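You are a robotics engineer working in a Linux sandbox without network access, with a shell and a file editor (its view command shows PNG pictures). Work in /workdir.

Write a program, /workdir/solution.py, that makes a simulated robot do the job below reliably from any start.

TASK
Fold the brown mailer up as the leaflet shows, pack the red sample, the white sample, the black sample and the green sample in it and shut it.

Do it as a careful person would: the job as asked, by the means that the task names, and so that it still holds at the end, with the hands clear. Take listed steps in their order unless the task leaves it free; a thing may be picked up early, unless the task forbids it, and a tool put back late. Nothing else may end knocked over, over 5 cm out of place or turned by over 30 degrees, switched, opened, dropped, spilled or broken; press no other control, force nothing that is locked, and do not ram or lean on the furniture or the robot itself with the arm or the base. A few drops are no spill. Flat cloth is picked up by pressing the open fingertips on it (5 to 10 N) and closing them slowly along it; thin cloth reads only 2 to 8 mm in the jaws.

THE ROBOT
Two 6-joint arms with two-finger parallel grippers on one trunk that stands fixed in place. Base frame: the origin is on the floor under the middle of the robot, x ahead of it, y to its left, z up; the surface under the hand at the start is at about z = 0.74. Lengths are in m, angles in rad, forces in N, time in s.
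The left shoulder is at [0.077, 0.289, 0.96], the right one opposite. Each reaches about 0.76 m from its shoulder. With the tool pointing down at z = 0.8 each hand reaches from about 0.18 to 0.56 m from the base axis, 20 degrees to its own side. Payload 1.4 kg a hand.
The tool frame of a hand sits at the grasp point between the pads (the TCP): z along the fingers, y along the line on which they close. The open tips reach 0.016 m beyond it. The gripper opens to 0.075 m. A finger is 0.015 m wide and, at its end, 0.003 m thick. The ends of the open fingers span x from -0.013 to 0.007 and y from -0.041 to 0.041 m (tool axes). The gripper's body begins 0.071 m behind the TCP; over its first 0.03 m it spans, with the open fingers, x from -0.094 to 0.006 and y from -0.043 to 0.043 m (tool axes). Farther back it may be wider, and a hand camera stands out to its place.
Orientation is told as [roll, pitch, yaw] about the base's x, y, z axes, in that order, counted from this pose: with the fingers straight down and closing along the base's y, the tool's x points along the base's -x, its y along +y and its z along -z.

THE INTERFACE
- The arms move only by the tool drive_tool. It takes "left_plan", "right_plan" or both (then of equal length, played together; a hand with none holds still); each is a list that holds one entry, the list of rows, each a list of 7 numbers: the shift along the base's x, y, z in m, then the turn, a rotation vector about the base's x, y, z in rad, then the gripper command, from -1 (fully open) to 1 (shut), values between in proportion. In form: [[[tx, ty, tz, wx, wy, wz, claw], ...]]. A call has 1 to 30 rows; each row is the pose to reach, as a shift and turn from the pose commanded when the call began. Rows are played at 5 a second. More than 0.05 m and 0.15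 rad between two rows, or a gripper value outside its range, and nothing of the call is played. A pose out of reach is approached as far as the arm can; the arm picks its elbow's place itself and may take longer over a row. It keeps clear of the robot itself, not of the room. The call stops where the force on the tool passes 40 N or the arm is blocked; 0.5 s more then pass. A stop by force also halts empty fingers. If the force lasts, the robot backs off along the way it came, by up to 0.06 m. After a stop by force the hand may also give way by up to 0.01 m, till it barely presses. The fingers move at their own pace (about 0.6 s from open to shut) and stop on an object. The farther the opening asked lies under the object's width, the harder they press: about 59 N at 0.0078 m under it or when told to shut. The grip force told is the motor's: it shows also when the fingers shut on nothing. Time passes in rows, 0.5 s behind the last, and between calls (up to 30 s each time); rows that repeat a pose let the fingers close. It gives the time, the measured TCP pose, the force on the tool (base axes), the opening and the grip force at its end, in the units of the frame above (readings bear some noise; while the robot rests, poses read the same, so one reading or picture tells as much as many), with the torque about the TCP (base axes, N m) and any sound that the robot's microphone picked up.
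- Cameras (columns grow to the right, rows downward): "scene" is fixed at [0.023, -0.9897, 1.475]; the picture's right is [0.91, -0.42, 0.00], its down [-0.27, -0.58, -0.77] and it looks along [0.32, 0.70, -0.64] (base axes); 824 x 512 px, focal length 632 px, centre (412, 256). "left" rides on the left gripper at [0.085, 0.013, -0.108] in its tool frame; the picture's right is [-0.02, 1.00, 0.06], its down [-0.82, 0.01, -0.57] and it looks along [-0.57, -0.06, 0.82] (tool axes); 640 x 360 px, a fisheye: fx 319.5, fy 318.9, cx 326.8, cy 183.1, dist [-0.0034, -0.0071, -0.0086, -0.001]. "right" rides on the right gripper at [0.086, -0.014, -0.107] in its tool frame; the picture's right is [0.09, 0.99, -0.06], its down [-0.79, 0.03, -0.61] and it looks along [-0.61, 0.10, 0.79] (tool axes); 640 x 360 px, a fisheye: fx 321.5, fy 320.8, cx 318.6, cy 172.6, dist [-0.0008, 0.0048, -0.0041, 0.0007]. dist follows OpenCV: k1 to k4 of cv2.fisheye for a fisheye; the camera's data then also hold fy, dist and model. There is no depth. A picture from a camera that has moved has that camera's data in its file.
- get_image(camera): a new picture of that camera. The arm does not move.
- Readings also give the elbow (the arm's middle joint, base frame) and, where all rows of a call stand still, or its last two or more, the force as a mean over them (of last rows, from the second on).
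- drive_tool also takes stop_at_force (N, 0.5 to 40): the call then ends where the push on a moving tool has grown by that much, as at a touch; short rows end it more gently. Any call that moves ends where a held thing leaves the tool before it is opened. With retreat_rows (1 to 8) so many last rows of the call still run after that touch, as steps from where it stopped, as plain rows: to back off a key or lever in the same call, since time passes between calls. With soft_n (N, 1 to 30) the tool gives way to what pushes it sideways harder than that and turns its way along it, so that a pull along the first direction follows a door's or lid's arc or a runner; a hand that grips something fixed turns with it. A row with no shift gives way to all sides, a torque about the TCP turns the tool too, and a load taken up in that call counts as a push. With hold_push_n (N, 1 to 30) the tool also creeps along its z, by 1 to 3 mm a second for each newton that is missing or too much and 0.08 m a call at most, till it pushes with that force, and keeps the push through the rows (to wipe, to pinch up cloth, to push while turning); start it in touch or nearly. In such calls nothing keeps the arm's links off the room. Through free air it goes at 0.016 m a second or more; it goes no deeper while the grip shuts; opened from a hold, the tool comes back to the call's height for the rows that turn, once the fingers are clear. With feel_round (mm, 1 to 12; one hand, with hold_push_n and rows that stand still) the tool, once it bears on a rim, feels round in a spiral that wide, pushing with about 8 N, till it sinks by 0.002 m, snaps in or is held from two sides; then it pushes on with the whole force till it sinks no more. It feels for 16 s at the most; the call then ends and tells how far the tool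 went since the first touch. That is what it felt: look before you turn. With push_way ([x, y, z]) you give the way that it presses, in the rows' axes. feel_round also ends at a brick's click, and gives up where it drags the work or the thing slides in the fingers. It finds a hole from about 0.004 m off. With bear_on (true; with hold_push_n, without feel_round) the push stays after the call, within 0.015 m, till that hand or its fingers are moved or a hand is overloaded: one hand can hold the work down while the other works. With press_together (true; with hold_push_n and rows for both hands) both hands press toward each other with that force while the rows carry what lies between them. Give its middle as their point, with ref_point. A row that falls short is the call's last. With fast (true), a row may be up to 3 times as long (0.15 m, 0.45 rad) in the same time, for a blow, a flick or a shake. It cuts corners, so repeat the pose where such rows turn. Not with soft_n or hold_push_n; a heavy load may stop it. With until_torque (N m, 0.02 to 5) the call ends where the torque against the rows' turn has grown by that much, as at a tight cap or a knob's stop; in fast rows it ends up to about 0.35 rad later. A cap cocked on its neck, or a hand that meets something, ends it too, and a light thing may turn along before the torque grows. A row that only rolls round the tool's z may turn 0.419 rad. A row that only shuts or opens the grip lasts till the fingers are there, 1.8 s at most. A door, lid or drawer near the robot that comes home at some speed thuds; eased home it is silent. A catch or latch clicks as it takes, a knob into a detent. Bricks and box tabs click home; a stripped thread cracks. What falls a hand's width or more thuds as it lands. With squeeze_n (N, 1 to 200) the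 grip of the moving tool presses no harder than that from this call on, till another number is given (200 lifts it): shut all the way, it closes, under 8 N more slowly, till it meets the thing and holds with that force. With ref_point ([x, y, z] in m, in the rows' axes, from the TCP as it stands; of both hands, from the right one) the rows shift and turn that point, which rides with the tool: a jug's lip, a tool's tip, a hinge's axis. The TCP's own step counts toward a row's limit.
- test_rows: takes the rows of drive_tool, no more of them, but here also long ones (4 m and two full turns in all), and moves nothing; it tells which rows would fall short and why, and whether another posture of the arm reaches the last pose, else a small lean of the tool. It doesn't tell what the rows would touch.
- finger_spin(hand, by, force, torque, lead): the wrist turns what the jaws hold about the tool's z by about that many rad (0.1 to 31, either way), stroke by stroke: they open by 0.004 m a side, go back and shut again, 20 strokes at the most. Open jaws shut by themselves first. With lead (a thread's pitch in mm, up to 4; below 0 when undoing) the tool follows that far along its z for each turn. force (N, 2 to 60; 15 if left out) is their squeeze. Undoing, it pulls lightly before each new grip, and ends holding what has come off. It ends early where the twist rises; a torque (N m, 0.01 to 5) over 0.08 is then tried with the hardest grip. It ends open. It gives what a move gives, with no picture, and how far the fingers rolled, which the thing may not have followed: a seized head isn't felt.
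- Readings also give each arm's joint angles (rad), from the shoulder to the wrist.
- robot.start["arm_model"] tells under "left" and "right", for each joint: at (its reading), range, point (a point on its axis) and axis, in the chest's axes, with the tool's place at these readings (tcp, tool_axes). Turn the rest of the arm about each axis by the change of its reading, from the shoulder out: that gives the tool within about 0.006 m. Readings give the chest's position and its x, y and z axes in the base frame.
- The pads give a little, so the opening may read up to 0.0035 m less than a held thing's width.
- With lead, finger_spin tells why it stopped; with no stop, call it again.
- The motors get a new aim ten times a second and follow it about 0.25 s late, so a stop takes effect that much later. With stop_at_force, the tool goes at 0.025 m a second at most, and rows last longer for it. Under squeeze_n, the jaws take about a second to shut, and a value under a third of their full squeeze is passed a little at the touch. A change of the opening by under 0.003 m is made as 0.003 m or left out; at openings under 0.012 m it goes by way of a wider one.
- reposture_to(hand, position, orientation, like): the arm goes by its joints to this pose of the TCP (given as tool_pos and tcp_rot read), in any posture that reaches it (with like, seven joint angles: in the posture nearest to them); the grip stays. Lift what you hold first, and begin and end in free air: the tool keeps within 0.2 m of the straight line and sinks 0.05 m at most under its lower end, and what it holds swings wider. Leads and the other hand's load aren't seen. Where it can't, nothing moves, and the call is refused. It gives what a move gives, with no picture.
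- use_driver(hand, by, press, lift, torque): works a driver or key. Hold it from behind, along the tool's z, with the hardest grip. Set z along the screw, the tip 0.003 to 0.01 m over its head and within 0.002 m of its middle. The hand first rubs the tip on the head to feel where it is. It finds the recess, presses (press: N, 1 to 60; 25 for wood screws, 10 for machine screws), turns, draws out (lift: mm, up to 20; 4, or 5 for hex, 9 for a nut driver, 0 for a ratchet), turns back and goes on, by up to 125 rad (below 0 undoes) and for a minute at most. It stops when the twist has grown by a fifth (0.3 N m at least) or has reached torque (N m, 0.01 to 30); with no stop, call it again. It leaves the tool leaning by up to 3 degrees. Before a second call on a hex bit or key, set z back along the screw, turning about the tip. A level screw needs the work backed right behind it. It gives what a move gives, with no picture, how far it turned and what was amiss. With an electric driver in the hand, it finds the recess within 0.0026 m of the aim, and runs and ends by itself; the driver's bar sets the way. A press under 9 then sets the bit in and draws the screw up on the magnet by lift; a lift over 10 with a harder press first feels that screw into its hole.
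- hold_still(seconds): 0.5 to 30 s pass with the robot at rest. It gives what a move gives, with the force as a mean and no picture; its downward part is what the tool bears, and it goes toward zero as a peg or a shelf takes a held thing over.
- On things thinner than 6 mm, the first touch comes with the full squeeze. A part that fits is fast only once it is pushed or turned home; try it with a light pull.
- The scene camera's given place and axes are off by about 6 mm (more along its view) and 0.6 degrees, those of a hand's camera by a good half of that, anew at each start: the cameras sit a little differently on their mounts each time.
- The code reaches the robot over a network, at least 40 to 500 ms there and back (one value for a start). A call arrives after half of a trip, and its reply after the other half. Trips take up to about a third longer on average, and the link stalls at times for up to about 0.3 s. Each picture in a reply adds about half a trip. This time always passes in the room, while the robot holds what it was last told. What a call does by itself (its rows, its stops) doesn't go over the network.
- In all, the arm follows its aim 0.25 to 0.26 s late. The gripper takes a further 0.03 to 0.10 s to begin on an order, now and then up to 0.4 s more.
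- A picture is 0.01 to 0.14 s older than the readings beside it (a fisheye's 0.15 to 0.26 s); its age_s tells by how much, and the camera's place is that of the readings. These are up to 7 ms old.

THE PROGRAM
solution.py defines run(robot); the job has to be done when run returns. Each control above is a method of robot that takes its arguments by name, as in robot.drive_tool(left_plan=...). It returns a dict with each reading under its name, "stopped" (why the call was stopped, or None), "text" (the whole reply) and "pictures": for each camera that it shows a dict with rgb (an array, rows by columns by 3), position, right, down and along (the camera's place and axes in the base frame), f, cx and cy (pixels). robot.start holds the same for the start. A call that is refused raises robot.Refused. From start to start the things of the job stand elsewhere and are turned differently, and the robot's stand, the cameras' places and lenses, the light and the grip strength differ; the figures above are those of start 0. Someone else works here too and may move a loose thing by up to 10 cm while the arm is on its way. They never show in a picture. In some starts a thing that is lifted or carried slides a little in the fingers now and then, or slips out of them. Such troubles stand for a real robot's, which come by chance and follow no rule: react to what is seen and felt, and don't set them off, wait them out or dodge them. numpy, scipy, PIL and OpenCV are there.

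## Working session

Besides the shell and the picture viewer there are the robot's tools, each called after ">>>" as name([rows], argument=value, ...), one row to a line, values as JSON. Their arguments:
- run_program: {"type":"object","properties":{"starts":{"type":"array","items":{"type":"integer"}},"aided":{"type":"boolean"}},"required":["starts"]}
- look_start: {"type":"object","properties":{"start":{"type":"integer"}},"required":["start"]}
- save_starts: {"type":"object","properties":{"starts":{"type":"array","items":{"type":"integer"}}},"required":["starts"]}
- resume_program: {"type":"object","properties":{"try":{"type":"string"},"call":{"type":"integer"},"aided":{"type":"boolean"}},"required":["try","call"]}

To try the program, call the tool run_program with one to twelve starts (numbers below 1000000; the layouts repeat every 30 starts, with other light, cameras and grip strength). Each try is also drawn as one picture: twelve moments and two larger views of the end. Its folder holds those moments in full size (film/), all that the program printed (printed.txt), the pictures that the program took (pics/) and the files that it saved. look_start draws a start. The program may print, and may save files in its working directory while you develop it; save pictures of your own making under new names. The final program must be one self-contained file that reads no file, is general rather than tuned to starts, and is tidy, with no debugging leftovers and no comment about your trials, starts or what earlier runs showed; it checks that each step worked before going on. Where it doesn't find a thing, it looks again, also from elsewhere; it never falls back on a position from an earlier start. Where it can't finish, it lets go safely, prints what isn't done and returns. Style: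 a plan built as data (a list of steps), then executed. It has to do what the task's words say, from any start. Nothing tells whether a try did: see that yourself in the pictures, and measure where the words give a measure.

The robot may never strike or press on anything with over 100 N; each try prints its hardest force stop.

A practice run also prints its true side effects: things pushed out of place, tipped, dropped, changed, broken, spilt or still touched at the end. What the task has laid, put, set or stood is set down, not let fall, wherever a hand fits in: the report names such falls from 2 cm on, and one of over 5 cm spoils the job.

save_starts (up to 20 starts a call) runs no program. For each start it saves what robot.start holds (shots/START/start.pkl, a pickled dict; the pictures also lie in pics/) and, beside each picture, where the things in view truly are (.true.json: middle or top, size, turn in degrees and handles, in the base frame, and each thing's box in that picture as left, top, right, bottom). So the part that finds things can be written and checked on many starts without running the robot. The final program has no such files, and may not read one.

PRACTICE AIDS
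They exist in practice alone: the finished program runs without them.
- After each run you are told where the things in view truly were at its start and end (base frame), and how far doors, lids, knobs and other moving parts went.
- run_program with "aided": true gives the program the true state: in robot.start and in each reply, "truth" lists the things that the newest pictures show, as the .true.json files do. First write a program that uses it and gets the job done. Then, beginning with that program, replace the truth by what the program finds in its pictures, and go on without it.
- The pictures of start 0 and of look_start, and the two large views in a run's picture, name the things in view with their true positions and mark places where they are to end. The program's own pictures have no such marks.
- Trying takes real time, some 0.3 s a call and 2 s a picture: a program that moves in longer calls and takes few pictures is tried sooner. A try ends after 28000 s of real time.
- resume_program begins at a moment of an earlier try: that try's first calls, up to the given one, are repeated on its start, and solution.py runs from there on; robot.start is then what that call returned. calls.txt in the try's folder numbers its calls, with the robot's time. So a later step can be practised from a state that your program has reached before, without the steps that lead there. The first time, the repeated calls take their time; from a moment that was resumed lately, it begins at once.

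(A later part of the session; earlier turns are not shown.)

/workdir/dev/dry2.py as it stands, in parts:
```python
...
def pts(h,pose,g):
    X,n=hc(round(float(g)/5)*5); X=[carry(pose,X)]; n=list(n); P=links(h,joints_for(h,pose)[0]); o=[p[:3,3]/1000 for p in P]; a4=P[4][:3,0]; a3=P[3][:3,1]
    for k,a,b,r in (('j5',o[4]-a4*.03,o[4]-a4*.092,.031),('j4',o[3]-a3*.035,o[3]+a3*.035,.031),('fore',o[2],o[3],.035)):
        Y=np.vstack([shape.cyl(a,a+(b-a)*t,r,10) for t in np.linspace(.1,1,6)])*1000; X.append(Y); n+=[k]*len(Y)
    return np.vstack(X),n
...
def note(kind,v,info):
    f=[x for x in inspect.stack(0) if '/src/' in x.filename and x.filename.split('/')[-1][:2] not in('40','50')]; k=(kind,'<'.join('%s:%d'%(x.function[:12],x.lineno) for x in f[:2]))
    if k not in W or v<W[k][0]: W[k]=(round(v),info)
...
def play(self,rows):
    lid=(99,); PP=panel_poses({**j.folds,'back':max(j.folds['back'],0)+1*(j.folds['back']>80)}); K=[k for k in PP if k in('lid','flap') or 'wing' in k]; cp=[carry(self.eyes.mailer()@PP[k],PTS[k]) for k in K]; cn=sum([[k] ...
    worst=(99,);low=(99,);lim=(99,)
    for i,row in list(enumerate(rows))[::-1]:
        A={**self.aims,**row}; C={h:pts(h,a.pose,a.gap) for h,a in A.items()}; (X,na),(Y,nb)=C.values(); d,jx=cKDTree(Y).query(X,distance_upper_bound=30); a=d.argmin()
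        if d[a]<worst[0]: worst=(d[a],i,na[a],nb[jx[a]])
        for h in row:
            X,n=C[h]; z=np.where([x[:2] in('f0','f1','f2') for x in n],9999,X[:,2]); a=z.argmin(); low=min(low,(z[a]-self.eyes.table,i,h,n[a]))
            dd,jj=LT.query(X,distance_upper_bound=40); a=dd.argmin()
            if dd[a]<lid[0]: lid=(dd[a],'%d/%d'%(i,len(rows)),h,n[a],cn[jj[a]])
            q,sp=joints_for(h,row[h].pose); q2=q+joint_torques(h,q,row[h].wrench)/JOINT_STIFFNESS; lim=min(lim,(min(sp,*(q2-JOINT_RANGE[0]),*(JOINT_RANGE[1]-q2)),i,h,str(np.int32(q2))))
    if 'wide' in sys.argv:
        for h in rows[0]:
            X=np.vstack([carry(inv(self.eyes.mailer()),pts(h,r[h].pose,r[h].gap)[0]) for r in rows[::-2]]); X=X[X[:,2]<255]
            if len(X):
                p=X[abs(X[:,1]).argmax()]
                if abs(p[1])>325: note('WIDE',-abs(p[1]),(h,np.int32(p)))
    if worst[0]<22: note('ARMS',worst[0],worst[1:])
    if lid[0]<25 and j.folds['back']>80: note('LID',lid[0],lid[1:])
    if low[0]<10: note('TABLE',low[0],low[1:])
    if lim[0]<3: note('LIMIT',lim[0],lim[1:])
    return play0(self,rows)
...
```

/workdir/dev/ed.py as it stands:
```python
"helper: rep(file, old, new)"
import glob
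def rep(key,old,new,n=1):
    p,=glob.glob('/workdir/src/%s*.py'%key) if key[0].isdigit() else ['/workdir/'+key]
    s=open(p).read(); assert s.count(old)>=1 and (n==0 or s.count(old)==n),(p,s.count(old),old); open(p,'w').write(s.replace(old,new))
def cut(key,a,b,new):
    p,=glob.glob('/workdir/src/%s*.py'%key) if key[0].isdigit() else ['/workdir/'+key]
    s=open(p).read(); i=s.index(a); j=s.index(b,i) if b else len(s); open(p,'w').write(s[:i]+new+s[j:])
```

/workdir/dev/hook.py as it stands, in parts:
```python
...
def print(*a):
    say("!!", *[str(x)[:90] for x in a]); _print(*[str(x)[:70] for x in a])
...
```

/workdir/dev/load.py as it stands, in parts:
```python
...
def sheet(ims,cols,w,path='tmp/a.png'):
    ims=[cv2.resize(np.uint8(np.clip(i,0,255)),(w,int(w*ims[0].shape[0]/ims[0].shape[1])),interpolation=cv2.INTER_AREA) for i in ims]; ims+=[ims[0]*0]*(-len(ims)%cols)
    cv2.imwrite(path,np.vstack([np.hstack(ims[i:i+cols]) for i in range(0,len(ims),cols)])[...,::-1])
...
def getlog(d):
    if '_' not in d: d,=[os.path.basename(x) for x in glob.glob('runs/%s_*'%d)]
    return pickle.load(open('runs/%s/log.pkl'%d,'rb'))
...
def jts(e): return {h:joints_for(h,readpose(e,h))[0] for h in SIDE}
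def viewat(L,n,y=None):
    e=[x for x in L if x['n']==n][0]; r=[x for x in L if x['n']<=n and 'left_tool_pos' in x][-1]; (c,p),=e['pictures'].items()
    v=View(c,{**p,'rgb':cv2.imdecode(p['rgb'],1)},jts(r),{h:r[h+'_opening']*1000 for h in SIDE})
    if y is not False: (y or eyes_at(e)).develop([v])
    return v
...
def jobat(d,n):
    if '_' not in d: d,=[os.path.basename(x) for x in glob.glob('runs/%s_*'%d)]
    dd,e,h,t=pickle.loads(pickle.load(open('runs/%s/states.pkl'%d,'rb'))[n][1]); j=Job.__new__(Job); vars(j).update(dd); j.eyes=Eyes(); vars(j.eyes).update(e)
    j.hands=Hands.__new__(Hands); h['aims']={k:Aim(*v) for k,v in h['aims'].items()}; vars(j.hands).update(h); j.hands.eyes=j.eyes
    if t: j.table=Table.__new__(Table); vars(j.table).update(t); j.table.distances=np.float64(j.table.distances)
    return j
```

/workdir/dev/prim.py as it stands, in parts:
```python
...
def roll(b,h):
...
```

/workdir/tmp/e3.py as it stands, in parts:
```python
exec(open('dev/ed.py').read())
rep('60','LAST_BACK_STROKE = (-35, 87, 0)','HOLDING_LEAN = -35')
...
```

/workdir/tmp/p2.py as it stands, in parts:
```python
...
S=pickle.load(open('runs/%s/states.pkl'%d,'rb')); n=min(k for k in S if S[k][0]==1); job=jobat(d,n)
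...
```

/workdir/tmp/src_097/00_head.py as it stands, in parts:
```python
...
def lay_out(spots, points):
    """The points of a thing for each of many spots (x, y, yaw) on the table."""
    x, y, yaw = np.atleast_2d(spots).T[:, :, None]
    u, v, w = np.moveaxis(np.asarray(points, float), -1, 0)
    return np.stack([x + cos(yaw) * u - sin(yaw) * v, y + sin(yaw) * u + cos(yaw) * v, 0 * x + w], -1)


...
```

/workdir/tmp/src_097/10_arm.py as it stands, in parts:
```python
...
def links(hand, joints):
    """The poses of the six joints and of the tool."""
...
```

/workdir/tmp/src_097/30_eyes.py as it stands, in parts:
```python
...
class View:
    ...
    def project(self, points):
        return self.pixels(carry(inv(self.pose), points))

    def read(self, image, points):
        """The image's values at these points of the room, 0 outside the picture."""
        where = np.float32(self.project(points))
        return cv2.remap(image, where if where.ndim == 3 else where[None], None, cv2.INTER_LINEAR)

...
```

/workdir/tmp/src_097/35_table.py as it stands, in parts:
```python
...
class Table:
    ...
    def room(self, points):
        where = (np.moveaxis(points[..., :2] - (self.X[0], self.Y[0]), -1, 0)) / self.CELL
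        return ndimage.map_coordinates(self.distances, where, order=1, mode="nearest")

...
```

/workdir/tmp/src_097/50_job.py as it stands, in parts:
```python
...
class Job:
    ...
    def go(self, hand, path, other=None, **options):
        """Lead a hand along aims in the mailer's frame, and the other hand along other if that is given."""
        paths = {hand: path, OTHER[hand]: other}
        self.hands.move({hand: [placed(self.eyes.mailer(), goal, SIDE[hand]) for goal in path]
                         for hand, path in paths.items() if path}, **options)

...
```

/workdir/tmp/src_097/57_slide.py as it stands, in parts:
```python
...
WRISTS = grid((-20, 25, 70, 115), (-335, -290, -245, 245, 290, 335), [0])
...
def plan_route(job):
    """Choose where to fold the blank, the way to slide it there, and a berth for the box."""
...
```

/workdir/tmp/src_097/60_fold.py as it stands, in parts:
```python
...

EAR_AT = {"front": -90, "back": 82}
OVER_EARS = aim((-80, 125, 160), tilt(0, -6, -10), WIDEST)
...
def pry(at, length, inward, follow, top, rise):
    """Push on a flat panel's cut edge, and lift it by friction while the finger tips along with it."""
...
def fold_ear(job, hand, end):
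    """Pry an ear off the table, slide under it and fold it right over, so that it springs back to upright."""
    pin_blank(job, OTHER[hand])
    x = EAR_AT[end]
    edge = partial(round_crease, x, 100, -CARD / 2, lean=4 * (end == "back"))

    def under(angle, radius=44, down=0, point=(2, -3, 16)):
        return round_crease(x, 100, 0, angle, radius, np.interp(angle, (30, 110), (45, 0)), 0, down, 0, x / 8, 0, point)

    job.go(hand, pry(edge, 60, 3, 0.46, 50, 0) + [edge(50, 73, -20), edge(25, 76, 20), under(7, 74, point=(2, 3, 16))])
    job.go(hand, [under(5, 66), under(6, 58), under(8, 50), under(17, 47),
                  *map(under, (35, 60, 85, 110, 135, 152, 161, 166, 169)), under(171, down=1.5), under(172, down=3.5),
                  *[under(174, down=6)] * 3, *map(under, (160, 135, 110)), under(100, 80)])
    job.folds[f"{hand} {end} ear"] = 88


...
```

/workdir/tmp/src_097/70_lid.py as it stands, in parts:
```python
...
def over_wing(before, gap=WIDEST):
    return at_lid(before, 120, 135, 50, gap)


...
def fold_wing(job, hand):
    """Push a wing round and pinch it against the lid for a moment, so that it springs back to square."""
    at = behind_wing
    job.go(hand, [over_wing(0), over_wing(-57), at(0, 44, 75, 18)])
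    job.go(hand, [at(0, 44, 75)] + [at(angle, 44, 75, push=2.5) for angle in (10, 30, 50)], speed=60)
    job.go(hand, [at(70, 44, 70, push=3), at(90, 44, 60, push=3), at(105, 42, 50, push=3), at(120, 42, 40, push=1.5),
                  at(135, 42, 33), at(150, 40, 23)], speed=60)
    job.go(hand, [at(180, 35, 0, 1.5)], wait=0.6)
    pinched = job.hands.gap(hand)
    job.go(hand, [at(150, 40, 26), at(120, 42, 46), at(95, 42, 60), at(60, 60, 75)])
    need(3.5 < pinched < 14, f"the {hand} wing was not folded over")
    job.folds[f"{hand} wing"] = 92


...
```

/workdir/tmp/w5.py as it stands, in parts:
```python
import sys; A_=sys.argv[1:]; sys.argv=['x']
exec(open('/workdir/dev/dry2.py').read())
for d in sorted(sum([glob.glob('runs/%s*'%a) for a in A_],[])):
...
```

View /workdir/runs/097_start141/pics/000_scene.png

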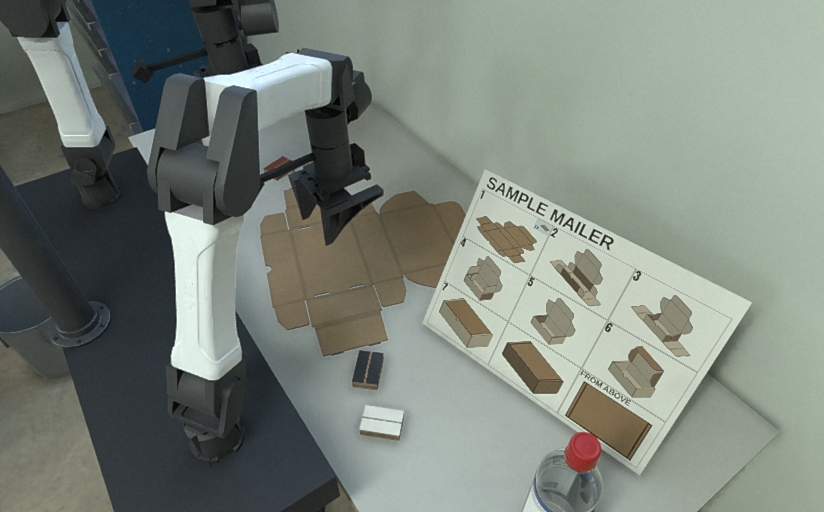

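```bash
cd /workdir && cat src/35_table.py src/57_slide.py
```

```text
# ---------------------------------------------------------------- things on the table


def paint(view, colour):
    """How much each pixel looks like the top of this sample, from 0 to 1."""
    light, warmth, green = np.moveaxis(view.tint, -1, 0)
    grey = ramp(warmth, 0.25, 0.1) * ramp(abs(green), 0.12, 0.07)
    dark = ramp(light - cv2.blur(cv2.dilate(light, np.ones((45, 45))), (25, 25)), -0.3, -0.55)
    like = {"red": ramp(warmth - 2 * green, 0.45, 0.7) * ramp(green - 0.1 * ramp(warmth, 0.75, 1.2), -0.02, -0.06),
            "green": ramp(green, 0.07, 0.14),
            "black": grey * np.maximum(dark * ramp(light, -0.25, -0.5), ramp(light, -0.7, -1)),
            "white": grey * (1 - dark) * ramp(light, -1, -0.7)}[colour]
    return like * view.clear


def sample_rim(floor):
    """Points round the foot of a sample, the way outward at each, and the way to its top."""
    rim, along, corner = (part[::2] for part in trace(SAMPLE[:2] / 2 * [(1, 1), (1, -1), (-1, -1), (-1, 1)]))
    return rim[corner > 3] + (0, 0, floor), np.cross((0, 0, 1), along[corner > 3]), SAMPLE * (0, 0, 1)


def find_sample(views, colour, floor, spots, step):
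    """The spot, near one of these, where a sample of this colour lies, and how well it matches (0 to 1).

    A sample has a painted top with a groove along it, and brown sides.
    """
    rim, outward, up = sample_rim(floor)
    top = np.vstack([rim - 1.5 * outward, grid((-20, 0, 20), (-11, 11), [floor])]) + up
    shape = (top[abs(top[:, 1]) > 3], grid(np.linspace(-29, 29, 8), [0], [floor]) + up,
             rim + 0.2 * up, rim + 0.85 * up, rim + 2 * outward + up, rim + 4 * outward, rim + up)
    looks = []
    for view in views:
        like = paint(view, colour)
        line = np.log(view.rgb[..., 0 if colour == "green" else 1]) * (-1 if colour == "white" else 1)
        line = cv2.morphologyEx(line, cv2.MORPH_TOPHAT, np.ones((9, 9)))
        ridge = line / (cv2.dilate(line, np.ones((5, 5))) + 1e-6) if len(views) == 1 else 1.5
        line = ramp(line, 0.03, 0.1) * ridge * view.clear
        line = np.maximum(line, 0.5 * ramp(cv2.GaussianBlur(line, (0, 0), 3), 0.05, 0.3))
        slope = np.hypot(*np.gradient(cv2.GaussianBlur(np.log(view.rgb[..., 2]), (0, 0), 1.2)))
        looks.append((view, like, line, ramp(slope, 0.006, 0.025) * view.clear, view.brown * (1 - like),
                      view.clear - (view.brown if colour == "white" else like)))

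    def score(some):
        face, groove, low, high, beyond, before, border = (lay_out(some, points) for points in shape)
        normals = lay_out(some * (0, 0, 1), outward)
        total, seen = np.full((6, len(some)), 0.01), np.full((6, len(some)), 0.05)
        for view, like, line, edge, side, unlike in looks:
            rays = view.pose[:3, 3] - high
            distance = norm(rays, axis=-1)
            shown = ramp((rays * normals).sum(-1) / distance, 0.08, 0.4)
            clear = view.read(view.clear, high)
            sides = (view.read(side, low) + view.read(side, high)) / 2
            parts = ((view.read(like, face), clear), (view.read(unlike, beyond), clear),
                     (sides * shown + 0.015 * clear, clear * (shown + 0.025)),
                     (view.read(view.brown, before) * shown, clear * shown),
                     (view.read(line, groove), view.read(view.clear, groove)), (view.read(edge, border), clear))
            sharpness = (view.focal[0] / distance[:, 0]) ** 2
            total += sharpness * [found.mean(1) for found, _ in parts]
            seen += sharpness * [could.mean(1) for _, could in parts]
        face, beyond, sides, before, groove, border = np.minimum(total / seen, 1)
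        return (face * (0.1 + 0.9 * beyond) * (0.2 + 0.8 * sides) * (1 - 0.7 * before) * (0.15 + 0.85 * groove)
                * (0.1 + 0.9 * border))

    return climb(score, spots, step, 7)


def mean_seen(views, images, points):
    """The mean of the views' images over each set of points; a point that no view shows counts as 0."""
    return (sum(view.read(image, points) for view, image in zip(views, images))
            / (0.1 + sum(view.read(view.clear, points) for view in views))).mean(1)


def find_upturned(views, floor, spots, step):
    """As find_sample, for a sample that shows its underside: it is brown all over."""
    rim, outward, up = sample_rim(floor)
    inside = np.vstack([rim - 1.5 * outward, rim - 1.5 * outward + up, rim * (0.5, 0.5, 1) + up])
    likes = [view.brown * ramp(abs(view.tint[..., 2]), 0.13, 0.07) for view in views]

    def score(some):
        body, low, high = (lay_out(some, points) for points in (inside, rim + 3 * outward, rim + 3 * outward + up))
        bounded = sum(np.maximum(view.read(view.clear - view.brown, low), view.read(view.clear - view.brown, high))
                      for view in views)
        shown = sum(np.maximum(view.read(view.clear, low), view.read(view.clear, high)) for view in views)
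        return mean_seen(views, likes, body) ** 2 * (bounded / (0.1 + shown)).mean(1)

    return climb(score, spots, step, 7)


def find_packed(views, colour, floor, spots):
    """As find_sample, for a sample on the brown floor of the box: only its paint tells it."""
    top = grid(np.linspace(-28, 28, 8), (-18, -12, -6, 6, 12, 18), [floor + SAMPLE[2]])
    likes = [paint(view, colour) for view in views]
    return climb(lambda some: mean_seen(views, likes, lay_out(some, top)), spots, (5, 5, 12), 4)


class Table:
    """A map of the table top: how far each place is from its near edge and from anything in the way."""
    CELL, X, Y = 5, np.arange(60, 1000, 5), np.arange(-800, 801, 5)

    def __init__(self, views, mailer, samples):
        """The mailer and the samples, which can be moved, do not count as being in the way."""
        height = mailer[2, 3] - CARD / 2
        cells = grid(self.X, self.Y, [height]).reshape(len(self.X), len(self.Y), 3)
        x, y = cells[..., 0], cells[..., 1]
        boxes = lay_out(samples, grid((-0.5, 0.5), (-0.5, 0.5), (0, 1)) * (SAMPLE + (10, 10, 2)) + (0, 0, height))
        bare, seen = 0.05, 0.05
        for view in views:
            light, warmth, green = np.moveaxis(cv2.GaussianBlur(view.tint, (0, 0), 1), -1, 0)
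            plain = (np.hypot(*np.gradient(light)) < 0.022) & (abs(warmth) < 0.24) & (abs(green) < 0.08) & (light > -0.9)
            shown = cv2.erode(view.clear, np.ones((25, 25)))
            for corners in view.project(boxes):
                cv2.fillConvexPoly(shown, cv2.convexHull(np.int32(corners)), 0)
            rays = view.pose[:3, 3] - cells
            weight = view.read(cv2.erode(shown, np.ones((5, 5))), cells) * view.focal[0] * rays[..., 2] / (rays ** 2).sum(-1)
            bare, seen = bare + weight * view.read(np.float32(plain), cells), seen + weight
        loose = np.vstack([carry(mailer, card_points({}, 8)), *sample_points(samples)])
        away = cKDTree(loose[:, :2]).query(cells[..., :2], distance_upper_bound=50)[0]
        bare, covered = bare / seen, away < 26

        def edges(slope):
            """On lines of this slope: how sharply the bare top ends, and where, toward the robot and toward the wall."""
            use = ~covered & (abs(y) < 500)
            line = np.int32(np.clip((x - slope * y - self.X[0])[use] / self.CELL, 0, len(self.X) - 1))
            level = (np.bincount(line, bare[use], len(self.X)) + 1) / (np.bincount(line, None, len(self.X)) + 1)
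            wide = ndimage.uniform_filter1d(level, 9)
            near = (np.roll(wide, -7) ** 4 - level) * (self.X < 380)
            far = (np.roll(wide, 7) - level) * (self.X > self.X[near.argmax()] + 530)
            return near.max() + far.max(), slope, self.X[near.argmax()], self.X[far.argmax()]

        _, self.slope, self.near, far = max(map(edges, np.arange(-0.2, 0.2, 0.005)))
        depth = x - self.slope * y
        fringe = (depth < self.near + 25) | ((x < 250) & (abs(y) < 420))  # the edge, and the robot's own shadow
        blobs = ndimage.label((ndimage.uniform_filter(bare, 2) < 0.5) & ~covered & ~fringe)[0]
        free = ((blobs == 0) | (np.bincount(blobs.ravel())[blobs] < 30)) & (depth < far)
        patches = ndimage.label(ndimage.distance_transform_edt(free & (depth > self.near)) > 5)[0]
        top = patches == np.bincount(patches[(away < 8) & (patches > 0)]).argmax()
        free &= (ndimage.distance_transform_edt(~top) <= 6) | fringe
        self.distances = ndimage.distance_transform_edt(free) * self.CELL

    def room(self, points):
        where = (np.moveaxis(points[..., :2] - (self.X[0], self.Y[0]), -1, 0)) / self.CELL
        return ndimage.map_coordinates(self.distances, where, order=1, mode="nearest")

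    def inset(self, points):
        return points[..., 0] - self.slope * points[..., 1] - self.near


def sample_points(spots, height=0):
    return lay_out(spots, grid(np.linspace(-0.5, 0.5, 7), np.linspace(-0.5, 0.5, 5), [0]) * SAMPLE + (0, 0, height))


# ---------------------------------------------------------------- sliding the blank to where both hands reach it

BEST_SPOT = np.array([390, 0, 0])
RIM = np.vstack([edge[0][::3] for edge in EDGES.values()])
WRISTS = grid((-20, 25, 70, 115), (-335, -290, -245, 245, 290, 335), [0])
FINGERS = np.vstack([grid(range(-135, 330, 15), range(-180, 181, 15), [0]), grid(range(-45, 20, 15), range(-315, 316, 15), [0]),
                     grid(range(-30, 50, 15), range(-255, 256, 15), [0])])
FRONT_EARS, EAR_ROOM = grid([-90], (-166, 166), [0]), 282
HUB = 70


def glide(start, end, shares):
    """Spots of the blank on its way between two spots, as it turns about its hub."""
    start, end = (in_room(spot, HUB, 0, 0) for spot in (start, end))
    return np.array([in_room(start + (end - start) * share, -HUB, 0, 0) for share in shares])


def spots_along(route):
    return np.vstack([glide(a, b, np.linspace(0, 1, 2 + int(norm((b - a) * (1, 1, 4)) / 15))) for a, b in zip(route, route[1:])])


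def plan_route(job):
    """Choose where to fold the blank, the way to slide it there, and a berth for the box."""
    table, start = job.table, job.eyes.spot

    def pinch(spots, points, wanted):
        return np.maximum(wanted - table.room(lay_out(spots, points)), 0).max(1)

    spots = BEST_SPOT + grid(np.arange(-24, 25, 4), np.arange(-72, 73, 6), np.arange(-6, 7, 2))
    overhang = np.maximum(18 - table.inset(lay_out(spots, FRONT_EARS)).min(1), 0)
    awkward = (((spots - BEST_SPOT) / (5, 12, 1.5)) ** 2).sum(1) + pinch(spots, WRISTS, 30)
    cramped = np.maximum(EAR_ROOM + 6 - lay_out(spots, FRONT_EARS)[..., 0].min(1), 0)
    job.berth = BEST_SPOT + np.clip(spots[awkward.argmin()] - BEST_SPOT, (-10, -24, -2), (2, 24, 2))
    crowded = 2 * pinch(spots, RIM, 22) + 10 * (table.room(lay_out(spots, RIM)) < 5).sum(1)
    end = spots[np.argmin(awkward + overhang + 30 * cramped + crowded)]
    routes = [[start, end]]
    for x, y in grid(np.arange(360, 500, 20), np.arange(-80, 161, 20)):
        routes.append([start, *(in_room((x, y, yaw), -HUB, 0, 0) for yaw in (start[2], end[2])), end])

    def cost(route):
        way = spots_along(route)
        return len(way) + 5 * len(route) + 3 * pinch(way, RIM, 30).max() + max(120 - lay_out(way, RIM)[..., 0].min(), 0)

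    job.route = min(routes, key=cost)


def make_room(job):
    """Move aside each sample that the blank or the folding hands would meet."""
    take_stock(job)
    plan_route(job)
    swept = cKDTree(np.vstack([*lay_out(spots_along(job.route), np.vstack([RIM, card_points({}, 20)]))])[:, :2])
    worked = cKDTree(lay_out(job.route[-1], FINGERS)[0, :, :2])

    def leeway(points):
        return np.minimum(swept.query(points[:, :2])[0] - 25, worked.query(points[:, :2])[0] - 20)

    in_the_way = [colour for colour, spot in job.samples.items() if leeway(sample_points(spot)[0]).min() < 0]
    in_the_way.sort(key=lambda colour: abs(job.samples[colour][1]))
    while in_the_way:
        colour = in_the_way.pop()
        spot = job.samples[colour]
        hand = job.nearer_hand(spot)
        places = grid(np.arange(250, 580, 15), SIDE[hand] * np.arange(150, 520, 15))
        free = np.min([leeway(places) - 35, job.table.inset(places) - 42, job.table.room(places) - 60], 0)
        apart = {name: norm(places - other[:2], axis=1) - 85 for name, other in job.samples.items() if name != colour}
        room = np.min([free, *apart.values()], 0)
        if any(job.nearer_hand(job.samples[name]) == hand for name in in_the_way):  # these will want a place too
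            later = np.min([free, *(gap for name, gap in apart.items() if name not in in_the_way)], 0)
            room = np.minimum(room, np.minimum(later, norm(places[:, None] - places, axis=2) - 85).max(1))
        costs = norm(places - spot[:2], axis=1) / 2 + norm(places - (400, SIDE[hand] * 300), axis=1) - 3 * np.minimum(room, 25)
        choices = [places[some][costs[some].argsort()[:60:3]] for some in ((room > least) for least in (0, -8, -16, -24))]
        move_sample(job, colour, *([np.r_[place, spot[2] + yaw] for place in best for yaw in (0, 40, -40, 80, -80)]
                                   for best in choices))


def drag(job, start, end):
    """Press both fingertips on the card and take it from one spot to the other."""
    flat = card_points(job.folds, 12)
    flat = flat[flat[:, 2] < 1]
    tree = cKDTree(flat)
    flat = flat[tree.query_ball_point(flat, 46, return_length=True) >= 43]
    tracks = lay_out(glide(start, end, np.linspace(0, 1, 7)), flat + (0, 0, job.eyes.table + CARD))
    downs, pulls, ups = {}, {}, {}
    for hand, side in SIDE.items():
        costs = norm((tracks[..., :2] - (380, side * 115)) * (1, 1.5), axis=-1) + 5 * np.maximum(50 - job.table.inset(tracks), 0)
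        track = tracks[:, costs.max(0).argmin()]
        lean = tilt(side * 22, 8)
        downs[hand] = [aim(track[0] + (0, 0, z), lean, force=(0, 0, -push)) for z, push in ((60, 0), (8, 0), (2, 0), (0, 8))]
        pulls[hand] = [aim(b, lean, force=5 * (b - a) / (norm(b - a) + 0.1) - (0, 0, 8)) for a, b in zip(track, track[1:])]
        ups[hand] = [aim(track[-1] + (0, 0, z), lean) for z in (0, 10, 70)]
    job.hands.move(downs)
    job.hands.move(pulls, 60, 0.2)
    job.hands.move(ups)


def slide_blank(job):
    while len(job.route) > 1:
        goal = job.route[1]
        for drags in range(12):
            start = job.eyes.spot
            off = in_room(goal, HUB, 0, 0) - in_room(start, HUB, 0, 0)
            leeway = 3 if len(job.route) > 2 else max(1, drags / 4)
            cramped = len(job.route) == 2 and lay_out(start, FRONT_EARS)[..., 0].min() < EAR_ROOM
            if all(abs(off) < leeway * np.array([6, 9, 3])) and not cramped:
                break
            end = glide(start, goal, [min(1, 130 / norm(off * (1, 1, 3.5)))])[0]
            drag(job, start, end)
            job.eyes.state[Eyes.SPOT] = end
            job.visit(SURVEY[1], np.eye(4))
            job.locate(job.look())
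        else:
            raise Trouble("the blank does not follow the fingers")
        del job.route[0]


def calibrate(job):
    """Learn the arms' errors anew, in attitudes like those of the folding."""
    views = []
    for goal in CLOSE_UPS + [LOOKOUT]:
        job.visit(goal)
        views += job.look(SIDE)
    need(job.eyes.fit(views, job.folds, learn=True) > 0.6, "the blank is not where it was")
```

```bash
cd /workdir && cat > tmp/l1.py <<'E'
exec(open('dev/load.py').read())
from scipy.optimize import least_squares
d='097_start141'; L=getlog(d); j=jobat(d,85); v=viewat(L,6,j.eyes)
px=np.array([(423,323),(640,475),(486,170),(751,302)])
def corners(p):
    a=np.r_[p[:2],743]; b=np.r_[p[2:4],743]; u=(b-a)/norm(b-a); n=np.cross((0,0,1),u); up=p[4]*n+(0,0,p[5]); return np.array([a,b,a+up,b+up])
r=least_squares(lambda p:(v.project(corners(p))-px).ravel(),[490,-220,550,-650,100,250]); print(corners(r.x),r.fun,r.x)
T=j.table; im=np.dstack([np.clip(T.distances*3,0,255)]*3)[::-1,::-1].copy()
def P(p): return int(len(T.Y)-1-(p[1]+800)/5),int(len(T.X)-1-(p[0]-60)/5)
for c in corners(r.x): cv2.circle(im,P(c),2,(255,0,0),-1)
for c in lay_out(j.berth,WRISTS)[0]: cv2.circle(im,P(c),1,(0,200,0),-1)
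print(j.berth,j.route)
sheet([im],1,963)
E
python tmp/l1.py
```

```text
[[ 445.5 -229.6  743. ]
 [ 545.9 -637.3  743. ]
 [ 593.3 -193.1 1001.2]
 [ 693.8 -600.8 1001.2]] [-0.3  0.4 -0.3 -0.6  0.1 -0.1  0.4  0.4] [ 445.5 -229.6  545.9 -637.3  152.3  258.2]
[390.   0.   0.] [array([386.,  30.,  -2.])]
```

View /workdir/tmp/a.png

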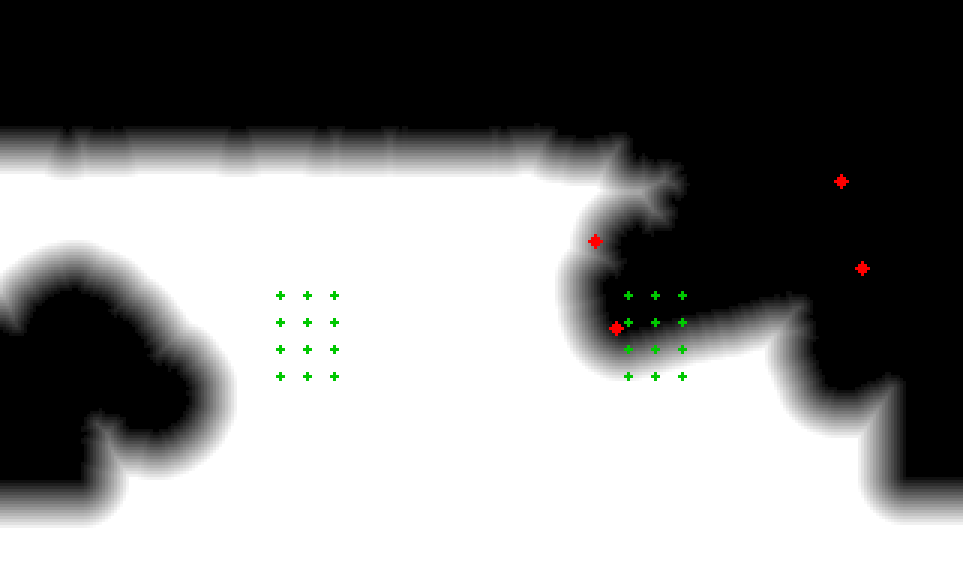

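```bash
cd /workdir && cat > tmp/l2.py <<'E'
exec(open('dev/load.py').read())
for d in ('059_start2','074_start21','084_start51','086_start36','090_start111'):
    for e in getlog(d):
        for l in e.get('text','').split('\n'):
            if 'leant' in l:
                h='left' if 'left' in l else 'right'
                print(d,e['n'],e['where'],l[:60],e['state'][-4:],links(h,jts(e)[h])[4][:3,3].round(),(e.get('stopped') or '')[:30])
for d in sorted(glob.glob('runs/09[247]_*'),key=lambda d:int(d.split('start')[1])%30):
    d=os.path.basename(d); S=pickle.load(open(f'runs/{d}/states.pkl','rb')); n=min(k for k,v in S.items() if v[0]==4)
    j=jobat(d,n); T=j.table; free=T.distances>0; T.distances=5*(ndimage.distance_transform_edt(free)-ndimage.distance_transform_edt(~free))
    r=T.room(lay_out(j.berth,WRISTS))[0]; r2=T.room(lay_out(j.eyes.spot,WRISTS))[0]
    if min(r.min(),r2.min())<15: print(d,int(d.split('start')[1])%30,j.berth,r.min().round(),WRISTS[r.argmin()],j.eyes.spot,r2.min().round())
E
python tmp/l2.py
```

```text
059_start2 415 crease_lid the right forearm leant on something, up to 6 N [383.5  -1.5   1.2 743.3] [ 516. -363.  904.] 
074_start21 128 fold_ear the right forearm leant on something, up to 5 N [387.3  29.2  -4.8 743.2] [ 460. -278.  891.] 
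084_start51 110 fold_ear the right forearm leant on something, up to 7 N [388.7  30.   -4.  743.5] [ 467. -277.  892.] 
084_start51 372 fold_wing the right forearm leant on something, up to 5 N [386.5  -0.8  -0.2 743.5] [ 502. -309.  964.] 
090_start111 117 fold_ear the right forearm leant on something, up to 13 N [387.   29.1  -4.9 743.3] [ 477. -204.  950.] stopped in row 10 (right hand)
090_start111 133 fold_ear the right forearm leant on something, up to 6 N [387.7  30.3  -5.  743.3] [ 459. -278.  892.] 
094_start135 15 [380.   0.  -2.] 7.0 [ 115. -335.    0.] [383.1  -1.5  -2.4] 6.0
097_start141 21 [390.   0.   0.] -46.0 [ 115. -290.    0.] [387.9  30.4  -4.3] -30.0
```

```bash
cd /workdir && python - <<'E'
s=open('dev/dry2.py').read()
s=s.replace("    if 'wide' in sys.argv:","""    if 'board' in sys.argv and 'right' in rows[0]:
        a,b,c=np.array([[445.5,-229.6,743],[545.9,-637.3,743],[593.3,-193.1,1001.2]]); u=(b-a)/norm(b-a); w=(c-a)/norm(c-a); nn=np.cross(u,w); nn*=np.sign(nn[2])
        for i,r in enumerate(rows):
            X,n=pts('right',r['right'].pose,r['right'].gap); X=X-a; o=np.hypot(np.maximum(-X@u,0),np.maximum(X@w-300,0)); dd=np.where(o>0,np.hypot(o,np.maximum(X@nn,0)),X@nn)
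            if dd.min()<25: note('BOARD',dd.min(),('%d/%d'%(i,len(rows)),n[dd.argmin()]))
    if 'wide' in sys.argv:""")
open('dev/dry2.py','w').write(s)
E
python dev/dry2.py 388,30,-4 steps=3-11 board | grep BOARD; python dev/dry2.py 388,0,0 steps=17-19 board | grep "BOARD\|wing"
```

```text
  BOARD fold_ear:48 -52 41/42 f5-1
  BOARD fold_ear:49 -57 0/26 f5-1
  BOARD fold_wing:35<crease_lid:53 -42 7/8 f5+1
  BOARD fold_wing:36<crease_lid:53 -36 0/7 f5+1
  BOARD fold_wing:37<crease_lid:53 -3 0/8 f5+1
  BOARD fold_wing:39<crease_lid:53 3 3/4 j5
  BOARD fold_wing:41<crease_lid:53 4 4/6 f5+1
  BOARD crease_lid:54 18 0/14 f5+1
```

```bash
cd /workdir && dev/tr 097_start141 119 140 | cut -c1-200; dev/pics 097_start141 117-118 raw; sed -n 1,40p dev/shape.py | cut -c1-200
```

```text
119 fold_ear R 82,-146,34 g0 F1,-5,3  | rbe35
120 fold_ear L -5,28,8 g0 R 84,-168,19 g0 stopped in row 12 (right hand): the arm was blocked (forearm on someth | rbe13
121 start_afr L -6,30,6 g0  |
122 start_afr  |
123 let_go L -4,25,11 g30 R 84,-167,19 g30  |
124 let_go L -3,78,114 g30  | lbe87
125 let_go R 71,-240,115 g30  |
126 visit L -146,233,186 g75  |
127 visit R -107,-306,187 g75  |
128 visit R -81,-124,161 g75  |
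131 visit R -71,-125,169 g75  |
132 pin_blank L -1,32,0 g0 F-2,3,28  |
135 fold_ear L -1,30,0 g0 F-2,1,24 R 82,-138,37 g0 F-5,-6,4  | rbe57
136 fold_ear R 81,-172,10 g0  | rbe27
137 fold_ear R 82,-92,77 g0  | rbe90
138 visit R -81,-125,159 g75  |
import numpy as np
from scipy.spatial import ConvexHull
from kin import *
def box(lo,hi): return np.array([[x,y,z] for x in (lo[0],hi[0]) for y in (lo[1],hi[1]) for z in (lo[2],hi[2])],float)
def cyl(a,b,r,n=10):
    a,b=np.array(a,float),np.array(b,float); d=(b-a)/np.linalg.norm(b-a); u=np.cross(d,[.3,.5,.81]); u/=np.linalg.norm(u); v=np.cross(d,u)
    ring=np.array([r*(np.cos(t)*u+np.sin(t)*v) for t in np.arange(n)*2*np.pi/n]); return np.r_[a+ring,b+ring]
PROF=[(7,16),(-2,16),(-13,0),(-33,-22),(-55,-39),(-75,-47),(-93,-50),(-94,-72)]
def hand(g):
    parts={}
    for s in (1,-1):
        for i in range(len(PROF)-2):
            V=[]
            for x,z in PROF[i+1:i+3]:
                t=3+(16-z)*0.2
                V+=[[xx,s*(g/2+tt),z] for xx in (x,7) for tt in (0,t)]
            parts['f%d%+d'%(i,s)]=np.array(V,float)
    parts['rail']=box((-94,-48,-85),(6,48,-71)); parts['cyl']=cyl((-44,0,-85),(-44,0,-196),29)
    parts['stalk']=box((-20,-10,-130),(80,10,-116)); parts['cam']=box((73,-26,-135),(100,26,-100))
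    return parts
def arm(h,p,R,g):
    q,m=ik(h,p,R); _,_,P,Ax=fk(h,q,True); parts={k:p+V/1000@R.T for k,V in hand(g*1000).items()}
    parts['j5']=cyl(P[4]-Ax[4]*.03,P[4]-Ax[4]*.092,.031)
    parts['j4']=cyl(P[3]-Ax[3]*.035,P[3]+Ax[3]*.035,.031)
    parts['fore']=cyl(P[2],P[3],.035); parts['upper']=cyl(P[1],P[2],.035)
    return parts
def cloud(V,step=.006):
    H=ConvexHull(V); out=[]
    for s in H.simplices:
        a,b,c=V[s]; n=int(max(np.linalg.norm(b-a),np.linalg.norm(c-a),np.linalg.norm(c-b))/step)+1
        i,j=np.meshgrid(np.arange(n+1),np.arange(n+1)); k=i+j<=n
        out.append(a+np.outer(i[k]/n,b-a)+np.outer(j[k]/n,c-a))
    X=np.vstack(out); _,k=np.unique(np.round(X/step*1.5).astype(int),axis=0,return_index=True); return X[k]
```

```bash
cd /workdir && python - <<'E'
exec(open('dev/load.py').read())
d='097_start141'; L=getlog(d); j=jobat(d,85)
C=np.array([[445.5,-229.6,743],[545.9,-637.3,743],[693.8,-600.8,1001.2],[593.3,-193.1,1001.2]])
ims=[]
for n in [e['n'] for e in L if 'right' in e['pictures'] and e['call']=='get_image' and e['n']<22]:
    v=viewat(L,n,j.eyes); im=v.rgb.copy()
    for a,b in zip(C,np.roll(C,1,0)):
        for p in v.project(np.linspace(a,b,30)): cv2.circle(im,np.int32(np.clip(p,-9999,9999)).tolist(),2,(255,0,0),-1)
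    ims.append(im)
sheet(ims,3,500)
E
```

```text
(no output)
```

View /workdir/tmp/a.png

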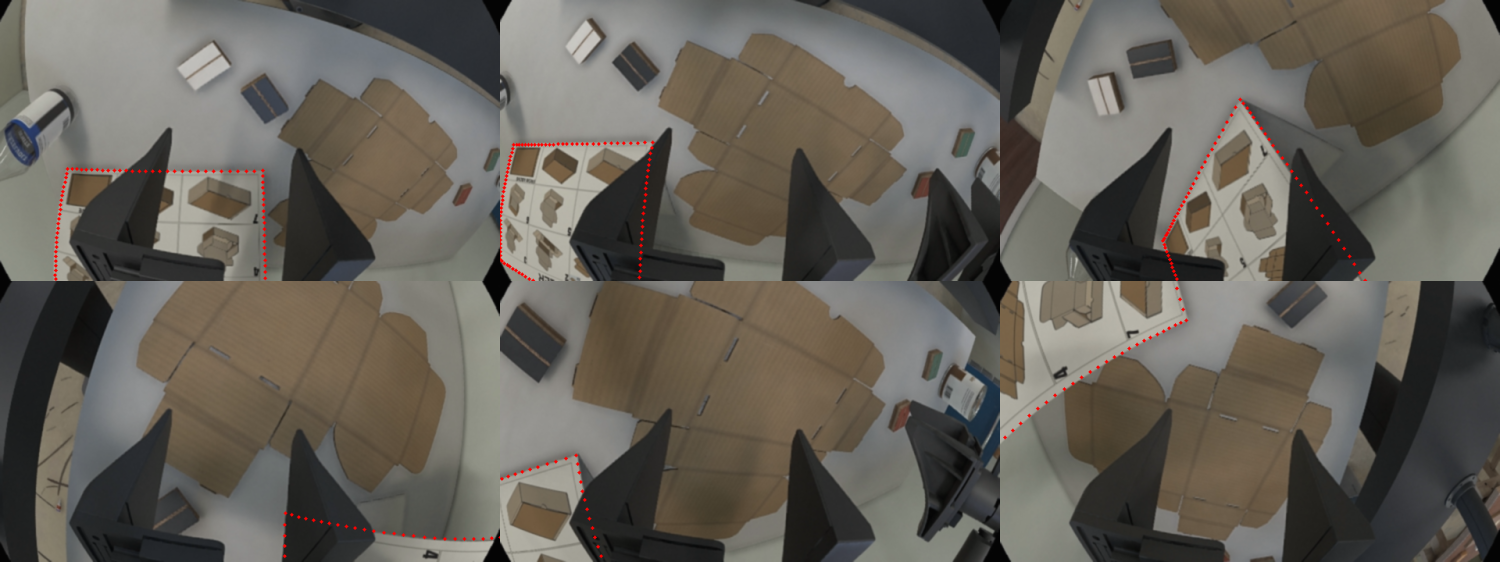

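```bash
cd /workdir && python - <<'E'
s=open('dev/dry2.py').read()
s=s.replace("            if dd.min()<25: note('BOARD'","            dd=np.where([x[:1]=='j' or x=='fore' for x in n],dd,99)\n            if dd.min()<25: note('BOARD'")
open('dev/dry2.py','w').write(s)
E
t() { python dev/dry2.py 388,30,-4 steps=3-11 board | grep "BOARD\|ear"; python dev/dry2.py 388,0,0 steps=17-19 board | grep "BOARD\|wing"; }
t
python - <<'E'
exec(open('dev/ed.py').read())
rep('70','''    job.go(hand, [over_wing(0), over_wing(-57), at(0, 44, 75, 18)])
    job.go(hand, [at(0, 44, 75)] + [at(angle, 44, 75, push=2.5) for angle in (10, 30, 50)], speed=60)''','''    job.go(hand, [over_wing(0, 16), over_wing(-27, 16), at(0, 44, 16, 18)])
    job.go(hand, [at(0, 44, 26), at(10, 44, 40, push=2.5), at(30, 44, 60, push=2.5), at(50, 44, 75, push=2.5)], speed=60)''')
rep('60','''np.interp(angle, (30, 110), (45, 0)), 0, down, 0, x / 8, 0, point)''','''np.interp(angle, (30, 110), (45, 0)), 0, down, 0, lean, 0, point)''')
rep('60','''    x = EAR_AT[end]
''','''    x, lean = EARS[end]
''')
rep('60','''EAR_AT = {"front": -90, "back": 82}''','''EARS = {"front": (-90, -11), "back": (82, 17)}  # where the finger meets each, and the hand's lean''')
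rep('60','EAR_AT','EARS'); rep('80','EAR_AT','EARS')
E
echo; t
```

```text
  BOARD fold_ear:48 -25 37/42 j5
  BOARD fold_ear:49 -29 2/26 j5
  BOARD fold_wing:35<crease_lid:53 -22 7/8 j5
  BOARD fold_wing:36<crease_lid:53 -15 0/7 j5
  BOARD fold_wing:37<crease_lid:53 11 7/8 j5
  BOARD fold_wing:39<crease_lid:53 3 3/4 j5
  BOARD fold_wing:41<crease_lid:53 6 0/6 j5

  BOARD fold_ear:48 -25 37/42 j5
  BOARD fold_ear:49 -8 2/26 j5
  BOARD fold_wing:35<crease_lid:53 3 6/7 j5
  BOARD fold_wing:36<crease_lid:53 11 0/4 j5
  BOARD fold_wing:37<crease_lid:53 11 7/8 j5
  BOARD fold_wing:39<crease_lid:53 3 3/4 j5
  BOARD fold_wing:41<crease_lid:53 6 0/6 j5
```

```bash
cd /workdir && python - <<'E'
exec(open('dev/ed.py').read())
rep('60','''    job.go(hand, pry(edge, 60, 3, 0.46, 50, 0) + [edge(50, 73, -20), edge(25, 76, 20), under(7, 74, point=(2, 3, 16))])''','''    job.go(hand, pry(edge, 60, 3, 0.46, 50, 0)
           + [edge(50, 73, -20), edge(25, 76, 20, lean=max(lean, 0)), under(7, 74, point=(2, 3, 16))])''')
E
python dev/dry2.py 388,30,-4 steps=3-11 board | grep "BOARD\|ear"; python dev/dry2.py 383,0,0 378,-30,-4 380,30,5 400,60,0 405,-30,5 380,60,-5 steps=3-9 | grep -v LID
cat > tmp/l3.py <<'E'
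exec(open('dev/load.py').read())
for d in sorted(glob.glob('runs/09[247]_*'),key=lambda d:int(d.split('start')[1])%30):
    d=os.path.basename(d); S=pickle.load(open(f'runs/{d}/states.pkl','rb')); n=min(k for k,v in S.items() if v[0]==1)
    j=jobat(d,n); plan_route(j); r0,b0=np.array(j.route),j.berth
    T=j.table; free=T.distances>0; T.distances=5*(ndimage.distance_transform_edt(free)-ndimage.distance_transform_edt(~free)); plan_route(j); r1=np.array(j.route)
    if r0.shape!=r1.shape or abs(r0-r1).max()>0 or abs(b0-j.berth).max()>0: print(d,int(d.split('start')[1])%30,r0[1:].ravel(),b0,'->',r1[1:].ravel(),j.berth)
E
python tmp/l3.py
```

```text
  BOARD fold_ear:48 -1 41/42 j5
  BOARD fold_ear:50 -8 2/26 j5
== 383,0,0 130s 35 calls
== 378,-30,-4 130s 35 calls
== 380,30,5 130s 35 calls
== 400,60,0 130s 35 calls
  LIMIT fold_ear:48 -7 30 right [32 83 14 87 14 34]
== 405,-30,5 131s 35 calls
== 380,60,-5 130s 35 callsTraceback (most recent call last):
  File "/workdir/tmp/l3.py", line 3, in <module>
    d=os.path.basename(d); S=pickle.load(open(f'runs/{d}/states.pkl','rb')); n=min(k for k,v in S.items() if v[0]==1)
                                                                               ~~~^^^^^^^^^^^^^^^^^^^^^^^^^^^^^^^^^^^
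ValueError: min() iterable argument is empty
```

```bash
cd /workdir && sed -i 's/if v\[0\]==1)/if v[0]>=1)/' tmp/l3.py && python tmp/l3.py
```

```text
097_start141 21 [386.  30.  -2.] [390.   0.   0.] -> [390.  24.  -4.] [386.  18.  -2.]
```

```bash
cd /workdir && python - <<'E'
exec(open('dev/ed.py').read())
rep('35','''self.distances = ndimage.distance_transform_edt(free) * self.CELL''','''self.distances = (ndimage.distance_transform_edt(free) - ndimage.distance_transform_edt(~free)) * self.CELL''')
E
grep -n "room(" src/*.py | grep -v in_room | cut -c1-190; dev/build from=097_start141:118 last=8
```

```text
src/35_table.py:140:    def room(self, points):
src/50_job.py:86:            free = np.minimum(self.table.room(spots), self.table.inset(spots))
src/55_carry.py:29:        clutter = np.maximum(job.table.room(middles) - radii - 10 + height / 7, height - 275) / 2
src/57_slide.py:27:        return np.maximum(wanted - table.room(lay_out(spots, points)), 0).max(1)
src/57_slide.py:34:    crowded = 2 * pinch(spots, RIM, 22) + 10 * (table.room(lay_out(spots, RIM)) < 5).sum(1)
src/57_slide.py:47:def make_room(job):
src/57_slide.py:64:        free = np.min([leeway(places) - 35, job.table.inset(places) - 42, job.table.room(places) - 60], 0)
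resume runs/097_start141 118 step 8
```

>>> resume_program(try="097_start141", call=118, aided=true)

```text
start 141: the program ran to its end; ended at 277 s after 26 calls; force stops 0; side effects: sample box is still touched; picture: runs/098_start141/film.png
truly, at the start (base frame, m): brown mailer middle [0.388, 0.019, 0.742], turned -107.0 degrees; red sample middle [0.429, 0.331, 0.749], turned -162.0 degrees; brown mailer inside top [0.392, 0.017, 0.743], turned -107.0 degrees; white sample middle [0.278, -0.354, 0.749], turned -44.0 degrees; black sample middle [0.31, -0.26, 0.749], turned 48.0 degrees; green sample middle [0.304, 0.377, 0.749], turned 18.0 degrees; brown mailer right outer wall middle [0.348, -0.11, 0.742], turned to 0.0 degrees (shut 90.0, open 0.0); brown mailer right wall top middle [0.338, -0.144, 0.742], turned to 0.0 degrees (shut 90.0, open 0.0); brown mailer right front ear middle [0.26, -0.076, 0.742], turned to -0.0 degrees (shut 90.0, open 0.0); brown mailer right inner wall middle [0.327, -0.176, 0.742], turned to 0.0 degrees (shut 90.0, open 0.0); brown mailer right back ear middle [0.44, -0.132, 0.742], turned to 0.0 degrees (shut 90.0, open 0.0); brown mailer front wall middle [0.297, 0.047, 0.742], turned to 0.0 degrees (shut 90.0, open 0.0); brown mailer back wall middle [0.48, -0.01, 0.742], turned to -0.0 degrees (shut 90.0, open 0.0); brown mailer left front ear middle [0.337, 0.169, 0.742], turned to -0.0 degrees (shut 90.0, open 0.0); brown mailer right lid wing middle [0.536, -0.149, 0.742], turned to 0.0 degrees (shut 90.0, open 0.0); brown mailer left outer wall middle [0.429, 0.147, 0.742], turned to 0.0 degrees (shut 90.0, open 0.0)
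truly, at the end (base frame, m): brown mailer middle [0.388, 0.033, 0.742], turned -93.0 degrees; red sample middle [0.494, 0.345, 0.749], turned -164.0 degrees; brown mailer inside top [0.392, 0.033, 0.743], turned -93.0 degrees; white sample middle [0.278, -0.354, 0.749], turned -44.0 degrees; black sample middle [0.237, -0.271, 0.749], turned 49.0 degrees; green sample middle [0.304, 0.377, 0.749], turned 18.0 degrees; brown mailer back wall middle [0.484, 0.027, 0.742], turned to 0.0 degrees (shut 90.0, open 0.0); brown mailer front wall middle [0.293, 0.039, 0.742], turned to 0.0 degrees (shut 90.0, open 0.0); brown mailer left outer wall middle [0.396, 0.168, 0.742], turned to 0.0 degrees (shut 90.0, open 0.0); brown mailer left front ear middle [0.3, 0.138, 0.771], turned to 89.9 degrees (shut 90.0, open 0.0); brown mailer left back ear middle [0.488, 0.128, 0.771], turned to 87.3 degrees (shut 90.0, open 0.0); brown mailer left wall top middle [0.398, 0.202, 0.743], turned to 16.3 degrees (shut 90.0, open 0.0); brown mailer right front ear middle [0.288, -0.061, 0.771], turned to 90.0 degrees (shut 90.0, open 0.0); brown mailer right back ear middle [0.476, -0.072, 0.771], turned to 90.1 degrees (shut 90.0, open 0.0); brown mailer left inner wall middle [0.4, 0.234, 0.756], turned to 6.6 degrees (shut 90.0, open 0.0); brown mailer right outer wall middle [0.38, -0.102, 0.742], turned to 0.0 degrees (shut 90.0, open 0.0)
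truly, parts that move: brown mailer right outer wall turns from 90 (shut) to 0 (open) degrees: 0 at the start, 0 to 0 on the way, 0 at the end; brown mailer right wall top turns from 90 (shut) to 0 (open) degrees: 0 at the start, 0 to 0.1 on the way, 0.1 at the end; brown mailer right front ear turns from 90 (shut) to 0 (open) degrees: -0 at the start, -0 to 90.8 on the way, 90 at the end; brown mailer right inner wall turns from 90 (shut) to 0 (open) degrees: 0 at the start, 0 to 0 on the way, -0 at the end; brown mailer right back ear turns from 90 (shut) to 0 (open) degrees: 0 at the start, 0 to 90.9 on the way, 90.1 at the end; brown mailer front wall turns from 90 (shut) to 0 (open) degrees: 0 at the start, 0 to 0 on the way, 0 at the end; brown mailer back wall turns from 90 (shut) to 0 (open) degrees: -0 at the start, -0 to -0 on the way, 0 at the end; brown mailer left front ear turns from 90 (shut) to 0 (open) degrees: -0 at the start, -0 to 90.9 on the way, 89.9 at the end
fold the right back ear: stopped in row 3 (right hand): the arm was bl
The mailer is folded, packed and shut.
```

```bash
cd /workdir && cat runs/098_start141/out.txt; dev/build from=097_start141:354 last=18
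```

```text
   #124 the right forearm leant on something, up to 11 N
   #124 stopped in row 3 (right hand): the arm was blocked; the commanded pose is now th
!! fold the right back ear: stopped in row 3 (right hand): the arm was blocked; the commanded
#144 277s 8 fold the right back ear | [389  32  -4 743] err[ 1.  -1.1 -0.6  1. ] lfe90 lbe87 lT16 lI7 rfe90 rbe90
!! The mailer is folded, packed and shut.
real 95s cpu 1s
resume runs/097_start141 354 step 18
```

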